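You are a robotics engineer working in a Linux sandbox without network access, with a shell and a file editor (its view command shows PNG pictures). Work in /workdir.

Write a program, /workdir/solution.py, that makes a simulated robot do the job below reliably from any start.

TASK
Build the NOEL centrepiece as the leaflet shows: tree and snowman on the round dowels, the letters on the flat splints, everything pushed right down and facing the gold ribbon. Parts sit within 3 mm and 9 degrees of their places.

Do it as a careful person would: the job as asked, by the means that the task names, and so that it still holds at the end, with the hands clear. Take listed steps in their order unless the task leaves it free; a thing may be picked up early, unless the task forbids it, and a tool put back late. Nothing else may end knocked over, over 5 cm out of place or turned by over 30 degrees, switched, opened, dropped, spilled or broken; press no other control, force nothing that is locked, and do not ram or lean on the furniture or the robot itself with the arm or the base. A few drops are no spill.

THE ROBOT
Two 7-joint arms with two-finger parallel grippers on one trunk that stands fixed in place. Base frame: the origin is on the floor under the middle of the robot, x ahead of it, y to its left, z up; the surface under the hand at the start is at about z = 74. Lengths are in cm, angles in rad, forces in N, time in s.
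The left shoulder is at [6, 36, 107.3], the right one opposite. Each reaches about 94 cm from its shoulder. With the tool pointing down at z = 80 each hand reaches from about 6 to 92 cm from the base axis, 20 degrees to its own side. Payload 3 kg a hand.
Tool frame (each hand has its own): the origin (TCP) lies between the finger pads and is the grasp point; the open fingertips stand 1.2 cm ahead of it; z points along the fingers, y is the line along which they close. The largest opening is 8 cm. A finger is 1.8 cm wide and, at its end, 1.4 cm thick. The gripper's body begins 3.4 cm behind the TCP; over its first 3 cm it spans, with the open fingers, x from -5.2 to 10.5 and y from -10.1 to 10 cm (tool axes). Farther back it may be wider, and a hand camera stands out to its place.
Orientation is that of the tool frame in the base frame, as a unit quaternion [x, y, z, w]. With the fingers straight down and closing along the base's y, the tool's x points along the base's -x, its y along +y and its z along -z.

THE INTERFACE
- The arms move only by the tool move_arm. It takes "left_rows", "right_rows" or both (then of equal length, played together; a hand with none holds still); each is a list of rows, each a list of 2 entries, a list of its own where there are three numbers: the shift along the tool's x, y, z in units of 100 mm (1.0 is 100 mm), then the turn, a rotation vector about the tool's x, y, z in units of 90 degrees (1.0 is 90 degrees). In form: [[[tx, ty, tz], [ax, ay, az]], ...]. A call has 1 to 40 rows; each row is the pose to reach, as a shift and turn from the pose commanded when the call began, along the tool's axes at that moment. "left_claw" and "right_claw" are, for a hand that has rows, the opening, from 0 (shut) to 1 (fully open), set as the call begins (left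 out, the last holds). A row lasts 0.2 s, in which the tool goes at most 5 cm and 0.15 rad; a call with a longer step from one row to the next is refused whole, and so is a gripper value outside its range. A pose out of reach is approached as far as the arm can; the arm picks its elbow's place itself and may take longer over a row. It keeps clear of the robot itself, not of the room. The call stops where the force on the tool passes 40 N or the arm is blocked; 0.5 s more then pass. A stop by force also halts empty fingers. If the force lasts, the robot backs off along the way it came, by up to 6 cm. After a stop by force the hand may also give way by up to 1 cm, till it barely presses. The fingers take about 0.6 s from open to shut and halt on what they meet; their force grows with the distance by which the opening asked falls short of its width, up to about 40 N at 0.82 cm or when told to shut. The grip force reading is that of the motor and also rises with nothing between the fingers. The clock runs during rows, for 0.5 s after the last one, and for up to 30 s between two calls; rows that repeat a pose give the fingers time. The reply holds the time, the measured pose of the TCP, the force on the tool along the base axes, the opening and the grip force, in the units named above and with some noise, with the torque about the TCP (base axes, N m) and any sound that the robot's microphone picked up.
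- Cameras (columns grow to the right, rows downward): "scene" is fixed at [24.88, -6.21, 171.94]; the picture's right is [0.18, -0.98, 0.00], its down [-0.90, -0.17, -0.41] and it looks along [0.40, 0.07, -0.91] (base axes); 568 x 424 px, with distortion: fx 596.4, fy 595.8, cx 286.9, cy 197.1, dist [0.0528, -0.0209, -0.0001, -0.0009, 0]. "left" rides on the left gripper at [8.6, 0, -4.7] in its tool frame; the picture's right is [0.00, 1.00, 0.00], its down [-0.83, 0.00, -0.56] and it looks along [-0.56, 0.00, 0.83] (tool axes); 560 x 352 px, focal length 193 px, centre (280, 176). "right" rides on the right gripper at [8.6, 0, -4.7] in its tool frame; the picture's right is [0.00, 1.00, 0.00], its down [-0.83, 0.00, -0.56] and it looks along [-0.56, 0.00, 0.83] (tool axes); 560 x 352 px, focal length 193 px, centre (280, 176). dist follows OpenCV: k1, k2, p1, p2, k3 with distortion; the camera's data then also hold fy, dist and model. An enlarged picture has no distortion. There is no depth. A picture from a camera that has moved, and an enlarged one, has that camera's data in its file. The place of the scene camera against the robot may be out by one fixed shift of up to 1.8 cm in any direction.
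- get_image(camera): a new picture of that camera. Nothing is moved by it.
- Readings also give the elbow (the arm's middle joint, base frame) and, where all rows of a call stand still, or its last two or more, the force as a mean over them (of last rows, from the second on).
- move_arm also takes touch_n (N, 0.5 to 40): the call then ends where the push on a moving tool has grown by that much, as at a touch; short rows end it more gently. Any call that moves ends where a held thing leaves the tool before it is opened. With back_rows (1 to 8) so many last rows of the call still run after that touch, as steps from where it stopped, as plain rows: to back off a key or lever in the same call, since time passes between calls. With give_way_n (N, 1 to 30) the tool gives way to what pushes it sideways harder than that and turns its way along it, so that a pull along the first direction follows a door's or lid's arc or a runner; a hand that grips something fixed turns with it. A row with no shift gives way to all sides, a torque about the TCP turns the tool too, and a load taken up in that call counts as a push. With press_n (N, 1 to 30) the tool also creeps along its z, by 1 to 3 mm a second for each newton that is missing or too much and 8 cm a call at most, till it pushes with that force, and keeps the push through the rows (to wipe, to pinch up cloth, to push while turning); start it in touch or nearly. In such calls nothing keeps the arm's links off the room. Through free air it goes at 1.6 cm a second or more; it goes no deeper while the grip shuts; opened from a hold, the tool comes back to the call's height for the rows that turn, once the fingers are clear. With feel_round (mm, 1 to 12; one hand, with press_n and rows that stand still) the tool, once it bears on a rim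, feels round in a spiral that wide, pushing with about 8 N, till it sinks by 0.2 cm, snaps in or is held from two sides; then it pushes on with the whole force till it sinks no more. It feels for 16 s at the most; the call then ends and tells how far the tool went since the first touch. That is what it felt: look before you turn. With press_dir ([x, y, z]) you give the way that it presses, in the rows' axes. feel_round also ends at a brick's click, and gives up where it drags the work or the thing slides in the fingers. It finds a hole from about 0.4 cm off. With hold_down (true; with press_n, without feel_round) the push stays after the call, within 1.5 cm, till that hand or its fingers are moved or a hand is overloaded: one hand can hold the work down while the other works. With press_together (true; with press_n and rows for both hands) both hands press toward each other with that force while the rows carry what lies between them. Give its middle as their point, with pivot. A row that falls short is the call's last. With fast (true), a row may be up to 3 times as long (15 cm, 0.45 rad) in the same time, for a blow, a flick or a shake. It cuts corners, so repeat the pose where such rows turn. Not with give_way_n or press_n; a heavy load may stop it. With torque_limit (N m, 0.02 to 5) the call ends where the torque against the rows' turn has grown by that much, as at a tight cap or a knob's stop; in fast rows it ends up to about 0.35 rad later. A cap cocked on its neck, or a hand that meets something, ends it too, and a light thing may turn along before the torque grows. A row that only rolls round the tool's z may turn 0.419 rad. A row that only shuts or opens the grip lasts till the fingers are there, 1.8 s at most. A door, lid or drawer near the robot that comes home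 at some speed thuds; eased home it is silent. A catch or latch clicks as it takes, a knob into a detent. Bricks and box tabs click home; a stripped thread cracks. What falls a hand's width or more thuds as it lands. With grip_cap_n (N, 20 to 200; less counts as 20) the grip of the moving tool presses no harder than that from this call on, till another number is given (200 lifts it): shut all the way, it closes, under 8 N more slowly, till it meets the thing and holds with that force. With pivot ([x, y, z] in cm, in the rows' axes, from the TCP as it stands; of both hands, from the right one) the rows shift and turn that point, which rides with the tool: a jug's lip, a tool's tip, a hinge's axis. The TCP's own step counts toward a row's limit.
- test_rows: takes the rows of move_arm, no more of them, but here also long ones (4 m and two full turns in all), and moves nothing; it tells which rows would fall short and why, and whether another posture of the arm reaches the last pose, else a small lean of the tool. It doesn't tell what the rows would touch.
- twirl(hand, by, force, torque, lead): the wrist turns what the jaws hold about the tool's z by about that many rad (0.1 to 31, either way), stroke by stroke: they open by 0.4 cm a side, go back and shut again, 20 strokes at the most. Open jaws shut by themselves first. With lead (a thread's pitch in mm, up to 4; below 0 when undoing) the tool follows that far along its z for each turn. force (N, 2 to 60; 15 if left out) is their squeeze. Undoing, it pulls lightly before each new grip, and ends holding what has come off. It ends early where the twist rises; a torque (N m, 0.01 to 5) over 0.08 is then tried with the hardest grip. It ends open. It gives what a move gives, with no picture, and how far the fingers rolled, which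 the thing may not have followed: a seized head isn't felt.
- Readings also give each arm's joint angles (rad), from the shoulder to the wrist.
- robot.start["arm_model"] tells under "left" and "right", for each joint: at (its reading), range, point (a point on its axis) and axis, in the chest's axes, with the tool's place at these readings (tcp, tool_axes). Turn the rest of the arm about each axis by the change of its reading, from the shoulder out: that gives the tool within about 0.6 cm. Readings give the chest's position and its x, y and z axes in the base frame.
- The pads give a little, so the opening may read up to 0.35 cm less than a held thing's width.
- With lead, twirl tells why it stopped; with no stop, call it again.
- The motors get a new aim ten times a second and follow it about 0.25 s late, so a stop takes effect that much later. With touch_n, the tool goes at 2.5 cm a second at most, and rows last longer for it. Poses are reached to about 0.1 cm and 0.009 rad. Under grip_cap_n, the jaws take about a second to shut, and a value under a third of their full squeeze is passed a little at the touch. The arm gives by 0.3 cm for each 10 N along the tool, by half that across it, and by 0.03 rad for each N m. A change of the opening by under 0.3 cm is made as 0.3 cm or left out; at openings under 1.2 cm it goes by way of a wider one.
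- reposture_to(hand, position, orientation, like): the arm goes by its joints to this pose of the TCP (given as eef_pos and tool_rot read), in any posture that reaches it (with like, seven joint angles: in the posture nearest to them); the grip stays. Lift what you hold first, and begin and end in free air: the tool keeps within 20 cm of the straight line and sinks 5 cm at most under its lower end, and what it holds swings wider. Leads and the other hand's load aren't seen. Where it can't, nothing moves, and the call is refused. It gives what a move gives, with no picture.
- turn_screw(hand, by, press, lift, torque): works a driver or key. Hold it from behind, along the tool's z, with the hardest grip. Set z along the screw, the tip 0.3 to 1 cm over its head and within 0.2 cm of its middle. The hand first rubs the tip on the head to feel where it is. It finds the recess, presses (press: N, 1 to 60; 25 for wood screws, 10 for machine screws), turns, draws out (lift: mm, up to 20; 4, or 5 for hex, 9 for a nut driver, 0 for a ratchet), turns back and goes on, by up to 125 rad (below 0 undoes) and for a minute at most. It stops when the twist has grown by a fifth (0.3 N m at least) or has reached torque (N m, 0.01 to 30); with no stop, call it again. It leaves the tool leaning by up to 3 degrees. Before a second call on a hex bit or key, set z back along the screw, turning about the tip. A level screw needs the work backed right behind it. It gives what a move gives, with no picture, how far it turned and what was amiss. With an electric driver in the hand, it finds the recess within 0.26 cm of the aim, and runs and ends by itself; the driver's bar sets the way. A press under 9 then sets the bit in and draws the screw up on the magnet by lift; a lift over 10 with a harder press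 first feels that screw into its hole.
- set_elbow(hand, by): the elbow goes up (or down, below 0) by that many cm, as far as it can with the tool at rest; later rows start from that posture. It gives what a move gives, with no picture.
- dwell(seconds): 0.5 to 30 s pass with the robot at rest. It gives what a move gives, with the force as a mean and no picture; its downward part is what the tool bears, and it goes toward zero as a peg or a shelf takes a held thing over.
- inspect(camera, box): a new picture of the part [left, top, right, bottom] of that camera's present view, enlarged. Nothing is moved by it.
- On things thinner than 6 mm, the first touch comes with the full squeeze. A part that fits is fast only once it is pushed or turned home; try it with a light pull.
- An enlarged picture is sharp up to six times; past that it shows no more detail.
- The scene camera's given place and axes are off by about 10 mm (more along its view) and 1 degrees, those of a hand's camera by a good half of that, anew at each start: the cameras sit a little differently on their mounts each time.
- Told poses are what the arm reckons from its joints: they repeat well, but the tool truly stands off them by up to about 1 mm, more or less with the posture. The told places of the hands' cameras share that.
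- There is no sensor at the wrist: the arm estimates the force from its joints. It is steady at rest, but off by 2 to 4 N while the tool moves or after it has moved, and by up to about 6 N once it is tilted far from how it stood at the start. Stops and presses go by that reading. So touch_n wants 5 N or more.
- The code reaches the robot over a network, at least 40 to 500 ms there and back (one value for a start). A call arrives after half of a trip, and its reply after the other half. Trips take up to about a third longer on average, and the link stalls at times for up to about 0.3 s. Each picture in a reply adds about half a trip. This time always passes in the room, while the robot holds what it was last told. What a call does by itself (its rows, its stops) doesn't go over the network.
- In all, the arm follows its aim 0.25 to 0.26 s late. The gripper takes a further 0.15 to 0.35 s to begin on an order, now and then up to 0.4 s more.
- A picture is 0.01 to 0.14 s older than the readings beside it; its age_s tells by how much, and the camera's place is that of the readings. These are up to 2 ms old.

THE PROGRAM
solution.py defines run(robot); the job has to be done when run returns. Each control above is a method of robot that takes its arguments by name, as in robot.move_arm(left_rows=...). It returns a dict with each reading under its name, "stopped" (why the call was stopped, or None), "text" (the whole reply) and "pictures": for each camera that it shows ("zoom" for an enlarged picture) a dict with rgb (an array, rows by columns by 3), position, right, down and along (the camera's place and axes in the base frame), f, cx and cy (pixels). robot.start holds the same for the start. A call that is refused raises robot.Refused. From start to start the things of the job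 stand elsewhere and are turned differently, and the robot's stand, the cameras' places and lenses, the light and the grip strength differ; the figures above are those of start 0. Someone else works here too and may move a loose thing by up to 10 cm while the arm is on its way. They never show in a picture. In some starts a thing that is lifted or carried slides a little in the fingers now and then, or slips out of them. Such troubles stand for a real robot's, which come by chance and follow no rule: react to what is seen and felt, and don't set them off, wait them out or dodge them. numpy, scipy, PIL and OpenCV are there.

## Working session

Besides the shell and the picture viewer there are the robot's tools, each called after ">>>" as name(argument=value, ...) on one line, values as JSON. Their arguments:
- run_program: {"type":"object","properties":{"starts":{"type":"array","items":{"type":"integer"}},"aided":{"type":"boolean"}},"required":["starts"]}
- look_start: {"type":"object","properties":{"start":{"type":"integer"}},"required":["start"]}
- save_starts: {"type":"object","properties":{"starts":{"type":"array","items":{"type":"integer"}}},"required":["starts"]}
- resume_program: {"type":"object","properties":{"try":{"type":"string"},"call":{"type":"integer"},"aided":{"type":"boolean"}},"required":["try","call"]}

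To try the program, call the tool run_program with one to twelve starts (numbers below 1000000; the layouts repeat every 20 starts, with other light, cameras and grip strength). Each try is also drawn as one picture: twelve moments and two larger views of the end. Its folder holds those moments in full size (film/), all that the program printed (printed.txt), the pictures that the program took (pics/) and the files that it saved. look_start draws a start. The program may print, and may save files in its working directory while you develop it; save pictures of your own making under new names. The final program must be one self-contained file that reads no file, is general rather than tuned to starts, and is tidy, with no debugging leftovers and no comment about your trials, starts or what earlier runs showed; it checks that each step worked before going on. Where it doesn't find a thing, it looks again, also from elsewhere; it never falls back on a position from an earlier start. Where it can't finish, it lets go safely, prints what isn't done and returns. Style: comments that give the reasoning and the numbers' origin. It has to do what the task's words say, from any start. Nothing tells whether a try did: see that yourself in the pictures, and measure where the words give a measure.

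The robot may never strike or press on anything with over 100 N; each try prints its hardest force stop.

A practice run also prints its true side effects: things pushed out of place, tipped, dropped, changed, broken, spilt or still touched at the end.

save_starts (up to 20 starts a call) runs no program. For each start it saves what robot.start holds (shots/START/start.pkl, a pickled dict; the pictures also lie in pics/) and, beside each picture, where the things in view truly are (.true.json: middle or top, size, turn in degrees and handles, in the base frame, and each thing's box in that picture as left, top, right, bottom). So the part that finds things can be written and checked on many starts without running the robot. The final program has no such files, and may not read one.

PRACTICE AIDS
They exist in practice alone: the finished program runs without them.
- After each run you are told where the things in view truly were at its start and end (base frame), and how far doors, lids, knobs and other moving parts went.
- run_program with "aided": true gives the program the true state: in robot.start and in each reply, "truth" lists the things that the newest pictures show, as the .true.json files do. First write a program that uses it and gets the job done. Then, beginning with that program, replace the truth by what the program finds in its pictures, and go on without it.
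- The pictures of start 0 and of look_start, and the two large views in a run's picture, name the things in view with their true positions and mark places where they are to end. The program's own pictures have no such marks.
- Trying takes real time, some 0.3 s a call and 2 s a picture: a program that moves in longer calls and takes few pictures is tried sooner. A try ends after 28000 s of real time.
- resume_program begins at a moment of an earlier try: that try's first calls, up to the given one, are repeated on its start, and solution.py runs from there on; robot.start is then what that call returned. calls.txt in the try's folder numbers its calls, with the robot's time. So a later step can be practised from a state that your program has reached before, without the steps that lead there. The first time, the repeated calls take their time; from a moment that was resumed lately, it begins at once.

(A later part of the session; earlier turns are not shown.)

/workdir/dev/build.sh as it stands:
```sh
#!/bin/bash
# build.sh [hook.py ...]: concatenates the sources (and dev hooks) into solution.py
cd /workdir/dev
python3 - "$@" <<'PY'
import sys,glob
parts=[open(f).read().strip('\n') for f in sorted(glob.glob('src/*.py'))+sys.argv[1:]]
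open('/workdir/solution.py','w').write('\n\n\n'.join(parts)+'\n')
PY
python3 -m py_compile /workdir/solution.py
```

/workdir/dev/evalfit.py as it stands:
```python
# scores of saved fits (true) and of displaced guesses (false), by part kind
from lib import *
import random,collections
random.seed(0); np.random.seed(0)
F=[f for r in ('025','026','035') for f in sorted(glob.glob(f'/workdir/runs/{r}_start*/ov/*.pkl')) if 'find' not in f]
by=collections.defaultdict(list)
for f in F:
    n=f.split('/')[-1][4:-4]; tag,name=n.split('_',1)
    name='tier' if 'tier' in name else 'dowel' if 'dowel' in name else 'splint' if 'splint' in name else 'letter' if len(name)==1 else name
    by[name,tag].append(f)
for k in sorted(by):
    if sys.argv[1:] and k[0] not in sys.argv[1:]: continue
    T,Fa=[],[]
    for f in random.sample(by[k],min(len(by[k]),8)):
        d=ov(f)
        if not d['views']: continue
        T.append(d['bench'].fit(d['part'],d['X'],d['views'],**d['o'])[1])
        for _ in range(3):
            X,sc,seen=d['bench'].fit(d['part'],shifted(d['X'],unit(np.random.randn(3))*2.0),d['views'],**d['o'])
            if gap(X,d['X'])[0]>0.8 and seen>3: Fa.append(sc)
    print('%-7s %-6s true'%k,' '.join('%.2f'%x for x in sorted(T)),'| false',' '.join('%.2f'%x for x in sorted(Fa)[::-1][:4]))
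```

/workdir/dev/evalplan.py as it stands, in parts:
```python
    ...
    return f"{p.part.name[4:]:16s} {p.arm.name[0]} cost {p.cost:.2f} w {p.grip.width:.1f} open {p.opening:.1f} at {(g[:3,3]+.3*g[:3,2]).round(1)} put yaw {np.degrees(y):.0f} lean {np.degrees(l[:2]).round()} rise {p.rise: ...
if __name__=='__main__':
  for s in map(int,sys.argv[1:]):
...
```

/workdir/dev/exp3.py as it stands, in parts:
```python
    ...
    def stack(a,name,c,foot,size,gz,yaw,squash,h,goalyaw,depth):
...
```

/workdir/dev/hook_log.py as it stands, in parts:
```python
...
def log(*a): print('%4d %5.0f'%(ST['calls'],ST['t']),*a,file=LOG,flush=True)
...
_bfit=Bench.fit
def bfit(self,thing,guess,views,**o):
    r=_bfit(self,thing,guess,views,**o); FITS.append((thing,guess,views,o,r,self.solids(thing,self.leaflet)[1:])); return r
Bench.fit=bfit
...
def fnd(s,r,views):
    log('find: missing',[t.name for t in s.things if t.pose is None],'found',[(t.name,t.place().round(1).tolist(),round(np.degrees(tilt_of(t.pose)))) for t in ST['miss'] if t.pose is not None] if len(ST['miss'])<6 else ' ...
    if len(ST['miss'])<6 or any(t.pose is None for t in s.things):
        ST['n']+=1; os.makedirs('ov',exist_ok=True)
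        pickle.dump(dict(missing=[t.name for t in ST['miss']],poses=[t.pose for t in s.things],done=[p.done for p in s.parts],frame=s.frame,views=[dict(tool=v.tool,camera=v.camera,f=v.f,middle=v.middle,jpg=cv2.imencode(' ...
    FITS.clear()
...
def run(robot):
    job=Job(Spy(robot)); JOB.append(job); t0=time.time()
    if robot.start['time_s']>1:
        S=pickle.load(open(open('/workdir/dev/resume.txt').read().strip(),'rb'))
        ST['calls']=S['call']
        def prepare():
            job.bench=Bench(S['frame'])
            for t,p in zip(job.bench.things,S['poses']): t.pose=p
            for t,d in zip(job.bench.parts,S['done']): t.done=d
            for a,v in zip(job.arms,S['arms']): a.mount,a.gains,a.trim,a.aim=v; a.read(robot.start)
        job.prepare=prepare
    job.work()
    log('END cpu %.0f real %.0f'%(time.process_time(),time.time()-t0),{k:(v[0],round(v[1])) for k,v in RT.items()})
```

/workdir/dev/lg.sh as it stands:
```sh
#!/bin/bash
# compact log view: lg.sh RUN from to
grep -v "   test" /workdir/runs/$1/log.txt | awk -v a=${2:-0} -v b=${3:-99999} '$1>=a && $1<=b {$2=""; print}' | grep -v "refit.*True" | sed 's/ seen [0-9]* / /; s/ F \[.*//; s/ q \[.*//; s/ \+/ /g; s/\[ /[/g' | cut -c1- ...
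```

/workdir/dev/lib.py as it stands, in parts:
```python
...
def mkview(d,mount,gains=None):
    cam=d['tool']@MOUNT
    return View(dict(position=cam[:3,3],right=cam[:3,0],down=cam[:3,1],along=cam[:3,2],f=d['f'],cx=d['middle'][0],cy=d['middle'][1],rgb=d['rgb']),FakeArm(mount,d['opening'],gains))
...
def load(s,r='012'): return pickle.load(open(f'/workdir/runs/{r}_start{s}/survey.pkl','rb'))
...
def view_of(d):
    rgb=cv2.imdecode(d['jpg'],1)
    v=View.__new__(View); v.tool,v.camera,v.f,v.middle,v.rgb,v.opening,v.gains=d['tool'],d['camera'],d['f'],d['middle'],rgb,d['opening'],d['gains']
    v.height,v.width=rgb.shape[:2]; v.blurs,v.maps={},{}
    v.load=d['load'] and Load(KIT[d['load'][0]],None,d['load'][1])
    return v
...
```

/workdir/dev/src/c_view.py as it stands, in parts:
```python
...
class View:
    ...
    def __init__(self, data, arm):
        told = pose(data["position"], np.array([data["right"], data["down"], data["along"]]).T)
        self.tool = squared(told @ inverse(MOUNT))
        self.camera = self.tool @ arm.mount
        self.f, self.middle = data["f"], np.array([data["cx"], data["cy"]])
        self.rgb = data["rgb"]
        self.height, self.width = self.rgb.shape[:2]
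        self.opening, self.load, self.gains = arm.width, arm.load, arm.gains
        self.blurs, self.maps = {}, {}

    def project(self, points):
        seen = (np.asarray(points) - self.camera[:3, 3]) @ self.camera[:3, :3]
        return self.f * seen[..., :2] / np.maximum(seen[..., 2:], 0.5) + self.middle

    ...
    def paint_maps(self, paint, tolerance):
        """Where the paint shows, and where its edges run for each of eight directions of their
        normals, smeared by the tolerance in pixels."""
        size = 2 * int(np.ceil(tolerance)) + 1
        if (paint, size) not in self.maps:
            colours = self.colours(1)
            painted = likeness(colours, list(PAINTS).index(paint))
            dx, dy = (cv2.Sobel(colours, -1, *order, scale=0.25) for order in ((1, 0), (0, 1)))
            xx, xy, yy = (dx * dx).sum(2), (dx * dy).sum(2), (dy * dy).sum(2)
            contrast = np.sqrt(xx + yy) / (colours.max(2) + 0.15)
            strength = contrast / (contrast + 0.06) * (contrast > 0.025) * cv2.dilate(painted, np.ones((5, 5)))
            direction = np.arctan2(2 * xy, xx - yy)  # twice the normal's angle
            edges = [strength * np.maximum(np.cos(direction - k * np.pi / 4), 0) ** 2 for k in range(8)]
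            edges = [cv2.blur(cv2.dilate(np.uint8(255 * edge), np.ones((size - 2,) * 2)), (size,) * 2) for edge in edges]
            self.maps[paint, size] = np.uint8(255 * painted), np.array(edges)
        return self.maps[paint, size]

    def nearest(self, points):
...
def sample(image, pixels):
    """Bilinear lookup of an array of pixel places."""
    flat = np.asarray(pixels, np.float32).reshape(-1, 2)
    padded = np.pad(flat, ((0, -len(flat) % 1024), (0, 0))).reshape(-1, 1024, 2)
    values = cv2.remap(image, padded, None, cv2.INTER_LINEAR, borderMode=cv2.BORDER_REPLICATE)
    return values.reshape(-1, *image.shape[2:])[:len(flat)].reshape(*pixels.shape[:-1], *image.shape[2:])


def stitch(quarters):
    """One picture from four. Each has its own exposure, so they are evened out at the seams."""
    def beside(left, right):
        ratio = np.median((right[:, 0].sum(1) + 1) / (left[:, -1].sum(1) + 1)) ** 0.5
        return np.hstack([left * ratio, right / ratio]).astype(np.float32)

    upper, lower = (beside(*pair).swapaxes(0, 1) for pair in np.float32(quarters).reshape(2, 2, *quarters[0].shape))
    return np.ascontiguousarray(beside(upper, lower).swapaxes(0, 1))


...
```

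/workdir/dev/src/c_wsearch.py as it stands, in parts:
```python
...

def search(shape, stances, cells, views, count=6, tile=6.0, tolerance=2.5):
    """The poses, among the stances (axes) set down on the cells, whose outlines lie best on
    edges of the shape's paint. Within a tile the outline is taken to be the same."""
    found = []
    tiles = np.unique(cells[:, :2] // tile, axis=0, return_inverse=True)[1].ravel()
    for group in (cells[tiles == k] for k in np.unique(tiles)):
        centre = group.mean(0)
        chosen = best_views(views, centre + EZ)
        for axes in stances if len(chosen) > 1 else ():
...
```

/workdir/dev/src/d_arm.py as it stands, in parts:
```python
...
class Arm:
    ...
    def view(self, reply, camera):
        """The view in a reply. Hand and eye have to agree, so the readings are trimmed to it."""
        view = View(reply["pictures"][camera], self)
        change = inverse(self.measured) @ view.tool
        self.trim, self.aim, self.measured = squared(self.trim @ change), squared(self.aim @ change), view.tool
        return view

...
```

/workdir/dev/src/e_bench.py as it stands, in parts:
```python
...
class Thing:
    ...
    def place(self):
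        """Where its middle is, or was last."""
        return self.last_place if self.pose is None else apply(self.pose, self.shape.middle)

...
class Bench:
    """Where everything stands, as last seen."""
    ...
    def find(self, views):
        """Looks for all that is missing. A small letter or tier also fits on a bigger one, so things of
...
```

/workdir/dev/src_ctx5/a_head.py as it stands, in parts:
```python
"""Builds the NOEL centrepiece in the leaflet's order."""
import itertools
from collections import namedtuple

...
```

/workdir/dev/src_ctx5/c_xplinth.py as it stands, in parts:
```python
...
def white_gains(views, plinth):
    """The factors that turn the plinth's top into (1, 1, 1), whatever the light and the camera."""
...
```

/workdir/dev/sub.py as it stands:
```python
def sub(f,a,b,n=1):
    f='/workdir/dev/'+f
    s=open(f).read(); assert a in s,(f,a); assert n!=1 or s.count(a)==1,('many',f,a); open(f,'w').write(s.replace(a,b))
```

```bash
cd /workdir/dev; cat > evalmem.py <<'E'
from lib import *
import resource,time
def survey_views(s):
    D=load(s,'018'); views=[]
    for h in ('left','right'):
        c=D['cal'][h]; g=white_gains([mkview(v,c['mount']) for v in c['views']],c['plinth'])
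        for v in D['survey'][h]:
            r=v['rgb']; v=dict(v,rgb=stitch([r[:352,:560],r[:352,560:],r[352:,:560],r[352:,560:]])); views.append(mkview(v,c['mount'],g))
    return D,views
if __name__=='__main__':
  for s in map(int,sys.argv[1:]):
    D,views=survey_views(s); b=Bench(D['cal']['left']['plinth']); print('before',resource.getrusage(0).ru_maxrss//1024)
    t=time.process_time(); b.find(views); print('cpu %.0f'%(time.process_time()-t),'MB',resource.getrusage(0).ru_maxrss//1024,'missing',[t.name for t in b.things if t.pose is None])
    T=np.array([t['centre'] for t in D['truth'] if 'centre' in t])
    print([round(float(np.linalg.norm(T-p.place(),axis=1).min()),2) for p in b.parts if p.pose is not None])
E
python3 evalmem.py 0; grep -n "colours(\|\.rgb\|paint_maps" src/*.py
```

```text
before 223
cpu 49 MB 937 missing []
[0.17, 0.19, 0.17, 0.1, 0.15, 0.12, 0.19, 0.2, 0.26, 0.15, 0.13, 0.11, 0.12, 0.1, 0.19, 7.8, 0.15, 6.32]
src/c_view.py:12:        self.rgb = data["rgb"]
src/c_view.py:13:        self.height, self.width = self.rgb.shape[:2]
src/c_view.py:28:    def colours(self, blur):
src/c_view.py:32:            self.blurs[level] = cv2.GaussianBlur(self.rgb * self.gains.astype(np.float32), (0, 0), 2 ** (level / 2))
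src/c_view.py:35:    def paint_maps(self, paint, tolerance):
src/c_view.py:40:            colours = self.colours(1)
src/c_view.py:114:    image, aside = view.colours(0.8 * step), (normals[:, ::-1] * (1, -1))[:, None] * 1.5 * step
src/c_wsearch.py:21:            votes = votes + sees * view.paint_maps(paint, 2.5)[0][view.nearest(points)] / 255
src/c_wsearch.py:46:                    painted, edges = view.paint_maps(shape.paint, tolerance)
src/c_wsearch.py:81:        fine, coarse = view.colours(0.05 * scale), view.colours(0.4 * scale)
src/c_xplinth.py:23:    logs = [np.log(v.rgb.min(2).astype(np.float32) + 10) for v in views]
src/c_xplinth.py:45:    grey = view.rgb.astype(np.float32).mean(2)
src/c_xplinth.py:119:    colours = np.vstack([sample(np.float32(view.rgb), view.project(points))[view.inside(view.project(points))]
```

```bash
cd /workdir/dev; python3 - <<'E'
from sub import sub
f='src/c_view.py'
sub(f,'''        self.blurs, self.maps = {}, {}
''','''        self.maps = {}  # of one paint at a time, as they are big
''')
sub(f,'''    def colours(self, blur):
        """The picture with the plinth's white as (1, 1, 1), blurred by about that many pixels."""
        level = max(round(2 * np.log2(blur)), -1)
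        if level not in self.blurs:
            self.blurs[level] = cv2.GaussianBlur(self.rgb * self.gains.astype(np.float32), (0, 0), 2 ** (level / 2))
        return self.blurs[level]

    def paint_maps(self, paint, tolerance):
        """Where the paint shows, and where its edges run for each of eight directions of their
        normals, smeared by the tolerance in pixels."""
        size = 2 * int(np.ceil(tolerance)) + 1
        if (paint, size) not in self.maps:
''','''    def cut(self, pixels, margin):
        """The part of this view round some pixels, and its corner in the whole."""
        low, high = (np.clip(bound, 0, (self.width - 1, self.height - 1)).astype(int)
                     for bound in (pixels.min(0) - margin, pixels.max(0) + margin))
        part = copy.copy(self)
        part.rgb, part.middle = self.rgb[low[1]:high[1] + 1, low[0]:high[0] + 1], self.middle - low
        part.height, part.width = part.rgb.shape[:2]
        return part, low

    def colours(self, blur):
        """The picture with the plinth's white as (1, 1, 1), blurred by that many pixels."""
        return cv2.GaussianBlur(cv2.transform(np.float32(self.rgb), np.diag(self.gains)), (0, 0), max(blur, 0.7))

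    def paint_maps(self, paint):
        """Where the paint shows, and where its edges run for each of eight directions of their
        normals. These are smeared by 3 pixels, about a cell of the search."""
        if paint not in self.maps:
''')
sub(f,'''            edges = [strength * np.maximum(np.cos(direction - k * np.pi / 4), 0) ** 2 for k in range(8)]
            edges = [cv2.blur(cv2.dilate(np.uint8(255 * edge), np.ones((size - 2,) * 2)), (size,) * 2) for edge in edges]
            self.maps[paint, size] = np.uint8(255 * painted), np.array(edges)
        return self.maps[paint, size]
''','''            edges = (strength * np.maximum(np.cos(direction - k * np.pi / 4), 0) ** 2 for k in range(8))
            edges = [cv2.blur(cv2.dilate(np.uint8(255 * edge), np.ones((5, 5))), (7, 7)) for edge in edges]
            self.maps = {paint: (np.uint8(255 * painted), np.array(edges))}
        return self.maps[paint]
''')
sub(f,'''    return np.ascontiguousarray(beside(upper, lower).swapaxes(0, 1))
''','''    whole = beside(upper, lower).swapaxes(0, 1)
    return np.ascontiguousarray(whole.clip(0, 255).round(), np.uint8)
''')
sub(f,'''    image, aside = view.colours(0.8 * step), (normals[:, ::-1] * (1, -1))[:, None] * 1.5 * step
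    colours = sample(image, np.stack([lines - aside, lines, lines + aside])).mean(0)
''','''    aside = (normals[:, ::-1] * (1, -1))[:, None] * 1.5 * step
    part, corner = view.cut(pixels, (count + 9) * step)
    colours = sample(part.colours(0.8 * step), np.stack([lines - aside, lines, lines + aside]) - corner).mean(0)
''')
f='src/c_wsearch.py'
sub(f,"view.paint_maps(paint, 2.5)","view.paint_maps(paint)")
sub(f,"view.paint_maps(shape.paint, tolerance)","view.paint_maps(shape.paint)")
sub(f,", tile=6.0, tolerance=2.5)",", tile=6.0)")
sub(f,'''        fine, coarse =''','''        view = view.cut(view.project(centre[None]), 5 * scale)[0]
        fine, coarse =''')
sub('src/a_head.py','import itertools\n','import copy\nimport itertools\n')
sub('hook_log.py',"r=_bfit(self,thing,guess,views,**o); FITS.append(","r=_bfit(self,thing,guess,views,**o); del FITS[:-150]; FITS.append(")
E
python3 evalmem.py 0; python3 -c "
import cProfile,pstats
from evalmem import *
D,views=survey_views(3); b=Bench(D['cal']['left']['plinth'])
cProfile.run('b.find(views)','/tmp/p'); pstats.Stats('/tmp/p').sort_stats('cumtime').print_stats(16)" | tail -22 | cut -c1-150; python3 -c "
import resource
from lib import *
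print(resource.getrusage(0).ru_maxrss//1024)"
```

```text
before 182
cpu 44 MB 320 missing []
[0.19, 0.16, 0.17, 0.1, 0.15, 0.12, 0.19, 0.2, 0.26, 0.15, 0.13, 0.11, 0.12, 0.1, 0.19, 7.8, 0.15, 6.32]
   Ordered by: cumulative time
   List reduced from 307 to 16 due to restriction <16>

   ncalls  tottime  percall  cumtime  percall filename:lineno(function)
        1    0.000    0.000   65.888   65.888 {built-in method builtins.exec}
        1    0.000    0.000   65.888   65.888 <string>:1(<module>)
        1    0.001    0.001   65.888   65.888 /workdir/dev/src/e_bench.py:202(find)
       14    0.004    0.000   50.539    3.610 /workdir/dev/src/e_bench.py:161(candidates)
       15    9.729    0.649   46.361    3.091 /workdir/dev/src/c_wsearch.py:28(search)
    36523    2.283    0.000   24.591    0.001 /workdir/dev/src/c_view.py:93(outline)
    36523    2.031    0.000   15.885    0.000 /workdir/dev/src/b_shape.py:133(visible)
   914274   12.509    0.000   12.509    0.000 {method 'reduce' of 'numpy.ufunc' objects}
    40040    0.193    0.000   12.265    0.000 /workdir/dev/src/b_shape.py:130(hides)
    67680    0.561    0.000   12.213    0.000 /workdir/dev/src/c_view.py:57(nearest)
    95281    3.679    0.000   11.626    0.000 /workdir/dev/src/b_shape.py:46(hides)
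   184299   11.088    0.000   11.117    0.000 /workdir/dev/src/c_view.py:17(project)
    33887    0.607    0.000   10.023    0.000 /workdir/dev/src/c_view.py:41(paint_maps)
        6    0.110    0.018    9.819    1.636 /workdir/dev/src/c_wsearch.py:14(painted_cells)
      112    0.454    0.004    9.406    0.084 /workdir/dev/src/c_view.py:144(fit)
      106    0.002    0.000    8.571    0.081 /workdir/dev/src/e_bench.py:158(fit)


99
```

```bash
cd /workdir/dev; python3 - <<'E'
from sub import sub
sub('hook_log.py',"log('END cpu %.0f real %.0f'%(time.process_time(),time.time()-t0)","import resource; log('END cpu %.0f real %.0f MB %d'%(time.process_time(),time.time()-t0,resource.getrusage(0).ru_maxrss//1024)")
sub('lib.py',"v.blurs,v.maps={},{}","v.maps={}")
E
python3 evalfit.py hat body splint; ./build.sh hook_log.py
```

```text
body    exam   true 0.68 0.77 0.79 0.81 | false 0.14 0.12 0.11 0.10
body    hand   true 0.37 0.77 0.80 0.85 0.85 0.85 0.85 0.87 | false 0.47 0.25 0.24 0.21
body    refit  true 0.73 0.82 0.83 0.83 0.84 0.84 0.85 0.86 | false 0.39 0.35 0.29 0.28
hat     exam   true 0.05 0.88 0.91 | false 0.11 0.10 0.10 0.10
hat     hand   true 0.78 0.79 0.82 0.84 0.85 0.87 0.90 0.92 | false 0.27 0.26 0.24 0.23
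hat     refit  true 0.00 0.07 0.13 0.71 0.89 0.90 0.95 0.97 | false 0.36 0.21 0.19 0.18
splint  exam   true 0.64 0.87 0.90 0.92 0.92 0.93 | false 0.30 0.05 0.01 0.01
splint  hand   true 0.45 0.73 0.84 0.90 0.98 0.98 0.98 0.99 | false 0.45 0.43 0.25 0.22
splint  peg    true 0.81 0.83 0.83 0.84 0.88 0.88 0.94 0.94 | false 0.09 0.08 0.06 0.04
splint  refit  true 0.41 0.59 0.69 0.79 0.84 0.93 0.96 0.98 | false 0.60 0.37 0.36 0.34
```

>>> run_program(starts=[21,23,25,26,28,29,32,33])

```text
start 21: the program ran to its end; ended at 775 s after 635 calls; force stops 0; side effects: none; picture: runs/037_start21/film.png
truly, at the start (base frame, cm): round bamboo dowel middle [54.1, 33.9, 80.4], turned -90.0 degrees; round bamboo dowel middle [54.1, 30.0, 80.4], turned -90.0 degrees; largest green tree tier middle [45.8, 24.0, 75.9], turned -90.0 degrees; large green tree tier middle [32.9, 43.8, 75.7], turned -178.0 degrees; small green tree tier middle [49.5, 40.6, 75.9], turned -52.0 degrees; smallest green tree tier middle [37.8, 23.8, 75.9], turned -90.0 degrees; gold tree star middle [54.2, 22.0, 77.1], turned -90.0 degrees; snowman body middle [53.7, -8.0, 77.1], turned -103.0 degrees; snowman head middle [42.7, -31.7, 76.6], turned -169.0 degrees; black snowman hat middle [30.4, -24.0, 75.9], turned 77.0 degrees; red letter n middle [45.9, -26.3, 78.0], turned 2.0 degrees; red letter o middle [36.3, -15.4, 78.0], turned -90.0 degrees; red letter e middle [33.8, -32.0, 78.0], turned 1.0 degrees; red letter l middle [46.1, -14.4, 78.0], turned 158.0 degrees; centrepiece leaflet middle [74.5, 1.9, 87.3], turned -78.0 degrees; centrepiece work board middle [43.8, 5.0, 75.6], turned -90.0 degrees
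truly, at the end (base frame, cm): flat bamboo splint middle [34.3, 36.8, 76.5], turned -90.0 degrees; flat bamboo splint middle [34.3, 34.2, 76.5], turned -90.0 degrees; largest green tree tier middle [43.4, 12.2, 78.7], turned -106.0 degrees; large green tree tier middle [43.4, 12.2, 80.7], turned 105.0 degrees; small green tree tier middle [43.4, 12.2, 82.7], turned -75.0 degrees; smallest green tree tier middle [43.4, 12.2, 84.7], turned -109.0 degrees; gold tree star middle [43.3, 12.3, 87.9], turned -90.0 degrees; snowman body middle [43.3, -2.2, 79.9], turned -90.0 degrees; snowman head middle [42.8, -2.2, 83.9], turned -90.0 degrees; black snowman hat middle [43.4, -2.1, 86.7], turned 80.0 degrees; red letter n middle [45.9, -26.3, 78.0], turned 2.0 degrees; red letter o middle [36.3, -15.4, 78.0], turned -90.0 degrees; red letter e middle [33.8, -32.0, 78.0], turned 1.0 degrees; red letter l middle [46.1, -14.4, 78.0], turned 158.0 degrees
the smallest tier: it has moved
the O's splint: the grip has no room
the O's splint: there is no room for a grip
the O's splint: there is no room for a grip
the O's splint: there is no room for a grip
the O's splint: there is no room for a grip
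the O's splint: there is no room for a grip
Not done: the O's splint, the N's splint, the E's splint, the L's splint, the N, the L, the O, the E

start 23: the program ran to its end; ended at 592 s after 395 calls; force stops 0; side effects: none; picture: runs/037_start23/film.png
truly, at the start (base frame, cm): round bamboo dowel middle [74.1, 33.9, 80.4], turned -90.0 degrees; round bamboo dowel middle [74.3, 30.1, 80.4], turned -90.0 degrees; flat bamboo splint middle [54.3, 36.8, 76.5], turned -90.0 degrees; flat bamboo splint middle [54.3, 34.2, 76.5], turned -90.0 degrees; flat bamboo splint middle [54.3, 31.6, 76.5], turned -90.0 degrees; flat bamboo splint middle [54.3, 29.0, 76.5], turned -90.0 degrees; largest green tree tier middle [65.8, 24.0, 75.9], turned -90.0 degrees; large green tree tier middle [77.1, 40.0, 75.9], turned 179.0 degrees; small green tree tier middle [49.9, 31.8, 75.9], turned 159.0 degrees; smallest green tree tier middle [57.5, 25.7, 75.9], turned -25.0 degrees; gold tree star middle [74.2, 22.0, 77.1], turned -90.0 degrees; snowman body middle [75.4, -7.6, 77.1], turned 138.0 degrees; snowman head middle [56.0, -22.4, 76.6], turned 146.0 degrees; black snowman hat middle [70.5, -27.1, 75.9], turned -113.0 degrees; red letter n middle [64.8, -24.3, 78.0], turned -90.0 degrees; red letter o middle [56.3, -15.3, 78.0], turned -90.0 degrees
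truly, at the end (base frame, cm): round bamboo dowel middle [63.4, 12.2, 81.0], turned -117.0 degrees; round bamboo dowel middle [63.4, -2.2, 81.0], turned -121.0 degrees; largest green tree tier middle [63.4, 12.2, 78.7], turned -115.0 degrees; large green tree tier middle [63.4, 12.2, 80.7], turned 178.0 degrees; small green tree tier middle [63.4, 12.2, 82.7], turned 121.0 degrees; smallest green tree tier middle [63.7, 25.2, 75.9], turned -27.0 degrees; gold tree star middle [66.1, 38.0, 77.1], turned -45.0 degrees; snowman body middle [75.4, -7.6, 77.1], turned 138.0 degrees; snowman head middle [56.0, -22.4, 76.6], turned 146.0 degrees; black snowman hat middle [70.5, -27.1, 75.9], turned -113.0 degrees; red letter n middle [64.8, -24.3, 78.0], turned -90.0 degrees; red letter o middle [56.3, -15.3, 78.0], turned -90.0 degrees; red letter e middle [58.9, -31.8, 78.0], turned -113.0 degrees; red letter l middle [62.9, -18.6, 78.0], turned 155.0 degrees
the smallest tier: it has moved
the smallest tier: there is no room for a grip
the smallest tier: there is no room for a grip
the smallest tier: there is no room for a grip
the smallest tier: there is no room for a grip
Not done: the smallest tier, the star, the body, the head, the hat, the O's splint, the N's splint, the E's splint, the L's splint, the N, the L, the O, the E

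start 25: the program ran to its end; ended at 1050 s after 829 calls; force stops 0; side effects: none; picture: runs/037_start25/film.png
truly, at the start (base frame, cm): round bamboo dowel middle [54.1, 28.9, 80.4], turned -90.0 degrees; round bamboo dowel middle [54.1, 25.0, 80.4], turned -90.0 degrees; largest green tree tier middle [45.8, 19.0, 75.9], turned -90.0 degrees; large green tree tier middle [55.8, 39.1, 75.6], turned -83.0 degrees; small green tree tier middle [36.5, 38.5, 75.8], turned -12.0 degrees; smallest green tree tier middle [37.5, 20.4, 75.9], turned 84.0 degrees; gold tree star middle [54.2, 17.0, 77.1], turned -90.0 degrees; snowman body middle [54.0, -11.1, 77.1], turned 20.0 degrees; snowman head middle [53.9, -35.3, 76.6], turned 39.0 degrees; black snowman hat middle [45.7, -35.3, 75.9], turned -113.0 degrees; red letter n middle [44.8, -29.3, 78.0], turned -90.0 degrees; red letter o middle [36.3, -20.3, 78.0], turned -90.0 degrees; red letter e middle [39.8, -35.9, 78.0], turned -83.0 degrees; red letter l middle [42.8, -21.4, 78.0], turned -121.0 degrees; centrepiece leaflet middle [71.4, 4.7, 87.3], turned -92.0 degrees; white foam plinth middle [40.8, 0.0, 76.3], turned -90.0 degrees
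truly, at the end (base frame, cm): flat bamboo splint middle [34.3, 31.8, 76.5], turned -90.0 degrees; flat bamboo splint middle [34.3, 29.2, 76.5], turned -90.0 degrees; flat bamboo splint middle [37.1, 10.7, 77.2], turned 89.0 degrees; largest green tree tier middle [43.3, 7.3, 78.7], turned -104.0 degrees; large green tree tier middle [43.3, 7.3, 80.7], turned 146.0 degrees; small green tree tier middle [43.3, 7.3, 82.7], turned -34.0 degrees; smallest green tree tier middle [43.3, 7.3, 84.7], turned 75.0 degrees; gold tree star middle [43.3, 7.3, 87.9], turned -90.0 degrees; snowman body middle [43.3, -7.0, 79.9], turned -93.0 degrees; snowman head middle [42.8, -7.0, 83.9], turned -93.0 degrees; black snowman hat middle [43.3, -7.1, 86.7], turned 177.0 degrees; red letter n middle [44.8, -29.3, 78.0], turned -90.0 degrees; red letter o middle [36.3, -20.3, 78.0], turned -90.0 degrees; red letter e middle [39.8, -35.9, 78.0], turned -83.0 degrees; red letter l middle [42.8, -21.4, 78.0], turned -121.0 degrees
the small tier: stopped in row 7 (left hand): the held thing left the tool; the commanded pose is now the measured one
the E's splint: there is no room for a grip
the E's splint: there is no room for a grip
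the E's splint: there is no room for a grip
the E's splint: there is no room for a grip
the E's splint: there is no room for a grip
the E's splint: there is no room for a grip
Not done: the E's splint, the L's splint, the N, the L, the O, the E

start 26: the program ran to its end; ended at 1472 s after 1082 calls; force stops 0; side effects: none; picture: runs/037_start26/film.png
truly, at the start (base frame, cm): round bamboo dowel middle [59.1, 18.9, 80.4], turned -90.0 degrees; round bamboo dowel middle [59.1, 15.0, 80.4], turned -90.0 degrees; largest green tree tier middle [50.8, 9.0, 75.9], turned -90.0 degrees; large green tree tier middle [46.0, 18.2, 75.9], turned -90.0 degrees; small green tree tier middle [34.9, 22.7, 75.9], turned -46.0 degrees; smallest green tree tier middle [45.3, 12.4, 75.9], turned 108.0 degrees; gold tree star middle [59.2, 7.0, 77.1], turned -90.0 degrees; snowman body middle [59.2, -26.5, 77.1], turned -90.0 degrees; snowman head middle [46.8, -36.8, 76.6], turned 67.0 degrees; black snowman hat middle [62.1, -35.4, 75.9], turned -19.0 degrees; red letter n middle [53.0, -41.4, 78.0], turned 78.0 degrees; red letter o middle [43.6, -29.0, 78.0], turned 34.0 degrees; red letter e middle [35.7, -38.6, 78.0], turned 90.0 degrees; red letter l middle [51.8, -30.2, 78.0], turned 177.0 degrees; white foam plinth middle [45.8, -10.0, 76.3], turned -90.0 degrees; centrepiece work board middle [48.8, -10.0, 75.6], turned -90.0 degrees
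truly, at the end (base frame, cm): flat bamboo splint middle [42.9, 14.2, 75.0], turned 61.0 degrees; largest green tree tier middle [48.4, -2.9, 78.7], turned -99.0 degrees; large green tree tier middle [48.4, -2.9, 80.7], turned -45.0 degrees; small green tree tier middle [48.4, -3.0, 82.7], turned 41.0 degrees; smallest green tree tier middle [48.4, -3.0, 84.7], turned 86.0 degrees; gold tree star middle [48.4, -3.0, 87.9], turned -94.0 degrees; snowman body middle [48.4, -17.2, 79.9], turned -90.0 degrees; snowman head middle [47.8, -17.2, 83.9], turned -90.0 degrees; black snowman hat middle [48.4, -17.2, 86.7], turned 69.0 degrees; red letter n middle [53.0, -41.4, 78.0], turned 78.0 degrees; red letter o middle [43.6, -29.0, 78.0], turned 34.0 degrees; red letter e middle [35.7, -38.6, 78.0], turned 90.0 degrees; red letter l middle [51.8, -30.2, 78.0], turned 177.0 degrees
the body: it is turned
the L's splint: stopped in row 11 (left hand): the held thing left the tool; the commanded pose is now the measured one
Not done: the L's splint, the N, the L, the O, the E

start 28: the program ran to its end; ended at 1601 s after 1308 calls; force stops 0; side effects: none; picture: runs/037_start28/film.png
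truly, at the start (base frame, cm): round bamboo dowel middle [64.1, 33.9, 80.4], turned -90.0 degrees; round bamboo dowel middle [64.1, 30.0, 80.4], turned -90.0 degrees; flat bamboo splint middle [44.3, 36.8, 76.5], turned -90.0 degrees; flat bamboo splint middle [44.3, 29.0, 76.5], turned -90.0 degrees; largest green tree tier middle [55.8, 24.0, 75.9], turned -90.0 degrees; large green tree tier middle [37.6, 37.6, 75.6], turned -125.0 degrees; small green tree tier middle [50.5, 37.4, 75.9], turned -5.0 degrees; smallest green tree tier middle [48.7, 28.5, 75.9], turned -139.0 degrees; gold tree star middle [63.8, 0.1, 77.1], turned -12.0 degrees; snowman body middle [62.9, -11.2, 77.1], turned -11.0 degrees; snowman head middle [68.8, -24.8, 76.6], turned 114.0 degrees; black snowman hat middle [47.2, -30.6, 75.9], turned 18.0 degrees; red letter n middle [61.0, -30.3, 78.0], turned 162.0 degrees; red letter o middle [46.3, -15.4, 78.0], turned -90.0 degrees; red letter e middle [53.4, -28.4, 78.0], turned 179.0 degrees; red letter l middle [54.6, -13.5, 78.0], turned 141.0 degrees
truly, at the end (base frame, cm): flat bamboo splint middle [47.3, 15.7, 77.2], turned 90.0 degrees; flat bamboo splint middle [47.3, -4.0, 77.2], turned 90.0 degrees; largest green tree tier middle [53.4, 12.2, 78.7], turned -100.0 degrees; large green tree tier middle [53.4, 12.2, 80.7], turned 17.0 degrees; small green tree tier middle [53.4, 12.2, 82.7], turned -28.0 degrees; smallest green tree tier middle [53.4, 12.2, 84.7], turned 178.0 degrees; gold tree star middle [53.4, 12.2, 87.9], turned -89.0 degrees; snowman body middle [53.4, -2.1, 79.9], turned -86.0 degrees; snowman head middle [52.9, -2.2, 83.9], turned -86.0 degrees; black snowman hat middle [53.4, -2.1, 86.7], turned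 30.0 degrees; red letter n middle [47.2, 14.0, 80.8], turned -90.0 degrees; red letter o middle [47.2, 7.6, 80.8], turned -90.0 degrees; red letter e middle [47.3, 1.6, 80.8], turned -90.0 degrees; red letter l middle [47.2, -4.0, 80.8], turned -90.0 degrees
the head: it is turned
the L: it has slid too far in the fingers
the L: it has slid too far in the fingers
the L: it has slid too far in the fingers
The centrepiece is built.

start 29: the program ran to its end; ended at 902 s after 653 calls; force stops 0; side effects: none; picture: runs/037_start29/film.png
truly, at the start (base frame, cm): round bamboo dowel middle [59.1, 18.9, 80.4], turned -90.0 degrees; round bamboo dowel middle [59.3, 15.1, 80.4], turned -90.0 degrees; flat bamboo splint middle [39.3, 21.8, 76.5], turned -90.0 degrees; flat bamboo splint middle [39.3, 19.2, 76.5], turned -90.0 degrees; flat bamboo splint middle [39.3, 16.6, 76.5], turned -90.0 degrees; flat bamboo splint middle [39.3, 14.0, 76.5], turned -90.0 degrees; largest green tree tier middle [50.8, 9.0, 75.9], turned -90.0 degrees; large green tree tier middle [33.2, 23.6, 75.7], turned 72.0 degrees; small green tree tier middle [33.3, 2.4, 75.8], turned 25.0 degrees; smallest green tree tier middle [42.8, 8.8, 75.9], turned -90.0 degrees; gold tree star middle [59.2, 7.0, 77.1], turned -90.0 degrees; snowman body middle [60.1, -20.2, 77.1], turned 91.0 degrees; snowman head middle [63.7, -40.7, 76.6], turned 2.0 degrees; black snowman hat middle [43.3, -38.2, 75.9], turned 43.0 degrees; red letter n middle [51.1, -35.1, 78.0], turned -178.0 degrees; red letter o middle [37.4, -30.9, 78.0], turned 178.0 degrees
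truly, at the end (base frame, cm): round bamboo dowel middle [55.7, -1.8, 76.8], turned -89.0 degrees; round bamboo dowel middle [48.4, -17.1, 81.0], turned -122.0 degrees; flat bamboo splint middle [39.3, 16.6, 76.5], turned -90.0 degrees; flat bamboo splint middle [39.3, 14.0, 76.5], turned -90.0 degrees; largest green tree tier middle [44.0, -2.0, 78.7], turned -91.0 degrees; large green tree tier middle [33.2, 23.6, 75.7], turned 72.0 degrees; small green tree tier middle [33.3, 2.4, 75.8], turned 25.0 degrees; smallest green tree tier middle [42.8, 8.8, 75.9], turned -90.0 degrees; gold tree star middle [59.2, 7.0, 77.1], turned -90.0 degrees; snowman body middle [60.1, -20.2, 77.1], turned 91.0 degrees; snowman head middle [63.7, -40.7, 76.6], turned 2.0 degrees; black snowman hat middle [43.3, -38.2, 75.9], turned 43.0 degrees; red letter n middle [51.1, -35.1, 78.0], turned -178.0 degrees; red letter o middle [37.4, -30.9, 78.0], turned 178.0 degrees; red letter e middle [36.1, -41.3, 78.0], turned -66.0 degrees; red letter l middle [49.8, -30.2, 78.0], turned -90.0 degrees
the largest tier: it is not on its seat
the largest tier: the tree's dowel is not in its place
Not done: the tree's dowel, the largest tier, the large tier, the small tier, the smallest tier, the star, the body, the head, the hat, the O's splint, the N's splint, the E's splint, the L's splint, the N, the L, the O, the E

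start 32: the program ran to its end; ended at 1766 s after 1179 calls; force stops 0; side effects: none; picture: runs/037_start32/film.png
truly, at the start (base frame, cm): round bamboo dowel middle [64.1, 33.9, 80.4], turned -90.0 degrees; round bamboo dowel middle [64.1, 30.0, 80.4], turned -90.0 degrees; flat bamboo splint middle [44.3, 36.8, 76.5], turned -90.0 degrees; flat bamboo splint middle [44.3, 34.2, 76.5], turned -90.0 degrees; flat bamboo splint middle [44.3, 31.6, 76.5], turned -90.0 degrees; flat bamboo splint middle [44.3, 29.0, 76.5], turned -90.0 degrees; largest green tree tier middle [55.8, 24.0, 75.9], turned -90.0 degrees; large green tree tier middle [50.0, 30.6, 75.9], turned 171.0 degrees; small green tree tier middle [64.1, 41.1, 75.9], turned 153.0 degrees; smallest green tree tier middle [47.8, 23.8, 75.9], turned -90.0 degrees; gold tree star middle [64.2, 22.0, 77.1], turned -90.0 degrees; snowman body middle [62.3, -8.5, 77.1], turned 4.0 degrees; snowman head middle [51.0, -30.8, 76.6], turned -79.0 degrees; black snowman hat middle [67.6, -27.3, 75.9], turned -20.0 degrees; red letter n middle [53.4, -22.8, 78.0], turned 71.0 degrees; red letter o middle [43.1, -15.9, 78.0], turned 149.0 degrees
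truly, at the end (base frame, cm): flat bamboo splint middle [47.3, -4.0, 77.2], turned 90.0 degrees; flat bamboo splint middle [47.1, 11.3, 79.3], turned -90.0 degrees; largest green tree tier middle [53.4, 12.3, 78.7], turned -118.0 degrees; large green tree tier middle [53.4, 12.3, 80.7], turned 105.0 degrees; small green tree tier middle [53.4, 12.3, 82.7], turned 123.0 degrees; smallest green tree tier middle [53.4, 12.3, 84.7], turned -119.0 degrees; gold tree star middle [53.4, 12.3, 87.9], turned -89.0 degrees; snowman body middle [53.5, -2.1, 79.9], turned 58.0 degrees; snowman head middle [52.9, -2.1, 83.9], turned -90.0 degrees; black snowman hat middle [53.5, -2.1, 86.7], turned -9.0 degrees; red letter n middle [53.4, -22.8, 78.0], turned 72.0 degrees; red letter o middle [43.1, -15.9, 78.0], turned 149.0 degrees; red letter e middle [42.2, -31.3, 78.0], turned 168.0 degrees; red letter l middle [53.4, -16.3, 78.0], turned -123.0 degrees
the head: it is turned
the N: the N's splint is not in its place
Not done: the N's splint, the N, the L, the O, the E

start 33: the program ran to its end; ended at 1169 s after 1025 calls; force stops 0; side effects: none; picture: runs/037_start33/film.png
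truly, at the start (base frame, cm): round bamboo dowel middle [64.1, 23.9, 80.4], turned -90.0 degrees; round bamboo dowel middle [64.1, 20.0, 80.4], turned -90.0 degrees; largest green tree tier middle [55.8, 14.0, 75.9], turned -90.0 degrees; large green tree tier middle [37.5, 17.1, 75.6], turned 152.0 degrees; small green tree tier middle [49.9, 20.6, 75.9], turned -111.0 degrees; smallest green tree tier middle [60.8, -11.0, 75.9], turned 170.0 degrees; gold tree star middle [64.2, 12.0, 77.1], turned -90.0 degrees; snowman body middle [61.6, -16.9, 77.1], turned -154.0 degrees; snowman head middle [60.1, -37.6, 76.6], turned -92.0 degrees; black snowman hat middle [66.7, -36.0, 75.9], turned -94.0 degrees; red letter n middle [48.3, -40.1, 78.0], turned -42.0 degrees; red letter o middle [44.5, -29.0, 78.0], turned 24.0 degrees; red letter e middle [42.0, -40.6, 78.0], turned 27.0 degrees; red letter l middle [57.0, -27.0, 78.0], turned 116.0 degrees; centrepiece leaflet middle [82.2, -1.7, 87.3], turned -84.0 degrees; centrepiece work board middle [53.8, -5.0, 75.6], turned -90.0 degrees
truly, at the end (base frame, cm): flat bamboo splint middle [47.2, 5.7, 77.2], turned -89.0 degrees; flat bamboo splint middle [47.2, -14.1, 77.2], turned -90.0 degrees; largest green tree tier middle [53.4, 2.2, 78.7], turned -82.0 degrees; large green tree tier middle [53.4, 2.2, 80.7], turned -105.0 degrees; small green tree tier middle [53.4, 2.3, 82.7], turned -164.0 degrees; smallest green tree tier middle [53.4, 2.3, 84.7], turned 136.0 degrees; gold tree star middle [53.4, 2.3, 87.9], turned -89.0 degrees; snowman body middle [53.5, -12.1, 79.9], turned -90.0 degrees; snowman head middle [52.9, -12.1, 83.9], turned -94.0 degrees; black snowman hat middle [53.4, -12.1,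 86.7], turned -100.0 degrees; red letter n middle [47.2, 3.9, 80.8], turned -90.0 degrees; red letter o middle [47.2, -2.4, 80.8], turned 90.0 degrees; red letter e middle [47.2, -8.5, 80.8], turned -90.0 degrees; red letter l middle [47.2, -14.1, 80.8], turned -90.0 degrees
The centrepiece is built.
```

```bash
cd /workdir; grep END runs/037*/log.txt | cut -c1-80; grep -h "thud\|heard" runs/037*/log.txt | cut -c1-150; echo; dev/lg.sh 037_start21 | grep -A12 "BUILD 5" | head -30;  dev/lg.sh 037_start21 | grep -A22 "BUILD 10"; echo; dev/lg.sh 037_start23 | grep -A40 "BUILD 5"
```

```text
runs/037_start21/log.txt: 635   775 END cpu 117 real 654 MB 294 {'move_arm': (25
runs/037_start23/log.txt: 395   592 END cpu 368 real 775 MB 295 {'move_arm': (14
runs/037_start25/log.txt: 829  1050 END cpu 123 real 804 MB 292 {'move_arm': (31
runs/037_start26/log.txt:1082  1472 END cpu 104 real 1013 MB 292 {'move_arm': (3
runs/037_start28/log.txt:1308  1600 END cpu 132 real 1233 MB 295 {'move_arm': (5
runs/037_start29/log.txt: 653   902 END cpu 90 real 587 MB 295 {'move_arm': (173
runs/037_start32/log.txt:1179  1766 END cpu 118 real 1139 MB 288 {'move_arm': (4
runs/037_start33/log.txt:1025  1169 END cpu 125 real 1015 MB 296 {'move_arm': (4
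 328   405    STOP row 7 (left hand): the held thing left the tool ['heard: thud'] [37.86, 34.98, 89.73] [0.3, 0.0, -0.7]

346 == BUILD 5 the smallest tier
347 PICK the smallest tier left cost 0.80 w 2.6 open 4.0 at [0. 0. 1.2] from [37.8 23.8 75.8] yaw -59 to [43.4 12.2 83.6] yaw -75 lean [0. -0.] rise 0.00
353 refit the smallest tier False [54] sc 0.01 d [-0.02 0.08 -0.01] r [-0.1 0. 0. ] n1
353 MISHAP pick it has moved
353 MISHAP pick it has moved
379 find: missing [] found [('the smallest tier', [30.9, 21.6, 75.8], 0)] cpu 2
382 PICK the smallest tier right cost 1.16 w 2.6 open 4.0 at [0. 0. 1.2] from [30.9 21.6 75.8] yaw 106 to [43.4 12.2 83.6] yaw 90 lean [0. -0.] rise 0.00
391 close 0.00 True 1.68 14.8
392 hand w 1.68 N 14.8 rel [-0.03 0.04 -0.03] [0.4 0.1 0. ] [58] sc 0.83 n 1 z 76.46
395 hand w 1.68 N 14.8 rel [-0.03 0.04 -0.03] [0.4 0.2 0.1] [59] sc 0.83 n 1 z 79.39
401 sight [-0.11 0.24 0.05] [60] sc 0.95 d [-0.06 0.24 0.11] r [-0.6 -0.3 0.3] n1
403 hand w 1.68 N 14.9 rel [-0.04 0.04 -0.03] [0.4 0.3 0.1] [61] sc 0.84 n 1 z 91.93
405 hand w 1.68 N 14.9 rel [-0.04 0.04 -0.03] [0.4 0.3 0.1] [62] sc 0.83 n 1 z 89.14
608 == BUILD 10 the O's splint
612 PICK the O's splint right cost 2.04 w 0.3 open 1.7 at [0. 0. 3.] from [34.3 36.8 76.4] yaw 90 to [37.2 7.6 75.5] yaw 90 lean [24. 0.] rise 0.58
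615 MISHAP pick the grip has no room
615 MISHAP pick the grip has no room
620 untwist right [-0.09 -0.81 -0.14 2.65 -0.11 1.3 -0.16]
621 MISHAP next_step there is no room for a grip
624 MISHAP next_step there is no room for a grip
627 MISHAP next_step there is no room for a grip
630 MISHAP next_step there is no room for a grip
633 MISHAP next_step there is no room for a grip
635 END cpu 117 real 654 MB 294 {'move_arm': (251, 227), 'get_image': (15, 6), 'test_rows': (101, 25), 'inspect': (186, 66), 'dwell': (81, 36), 'reposture_to': (1, 1)}

330 == BUILD 5 the smallest tier
331 PICK the smallest tier left cost 1.07 w 2.6 open 4.0 at [0. 0. 1.2] from [57.5 25.7 75.8] yaw -60 to [63.4 12.2 83.6] yaw -60 lean [0. -0.] rise 0.00
337 refit the smallest tier False [51] sc 0.01 d [0.01 0.09 -0.01] r [-0.1 0. 0. ] n1
337 MISHAP pick it has moved
337 MISHAP pick it has moved
363 find: missing [] found [('the smallest tier', [63.4, 25.2, 75.5], 24)] cpu 2
364 planned in 59
364 PICK the star left cost 1.36 w 1.0 open 2.4 at [0. 0. 3.2] from [74.2 22. 77. ] yaw -90 to [65.9 38. 74.8] yaw -45 lean [0. -0.] rise 0.00
373 close 0.00 True 0.99 21.0
374 hand w 0.99 N 21.0 rel [-0. 0.01 -0.04] [0.1 -0.1 0. ] [55] sc 0.81 n 1 z 78.25
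377 hand w 0.99 N 21.4 rel [0.11 0. 0.22] [-0.3 -0.5 0. ] [56] sc 0.72 n 46 z 81.23
379 hand w 0.99 N 21.9 rel [0.2 0. 0.11] [0. -0.4 -0.3] [57] sc 0.76 n 1 z 82.08
381 let go w 0.99 21.7
385 planned in 56
385 MISHAP next_step there is no room for a grip
387 planned in 59
387 MISHAP next_step there is no room for a grip
389 planned in 59
389 MISHAP next_step there is no room for a grip
391 planned in 59
391 MISHAP next_step there is no room for a grip
395 END cpu 368 real 775 MB 295 {'move_arm': (149, 132), 'get_image': (9, 3), 'test_rows': (57, 18), 'inspect': (130, 42), 'dwell': (50, 20)}
```

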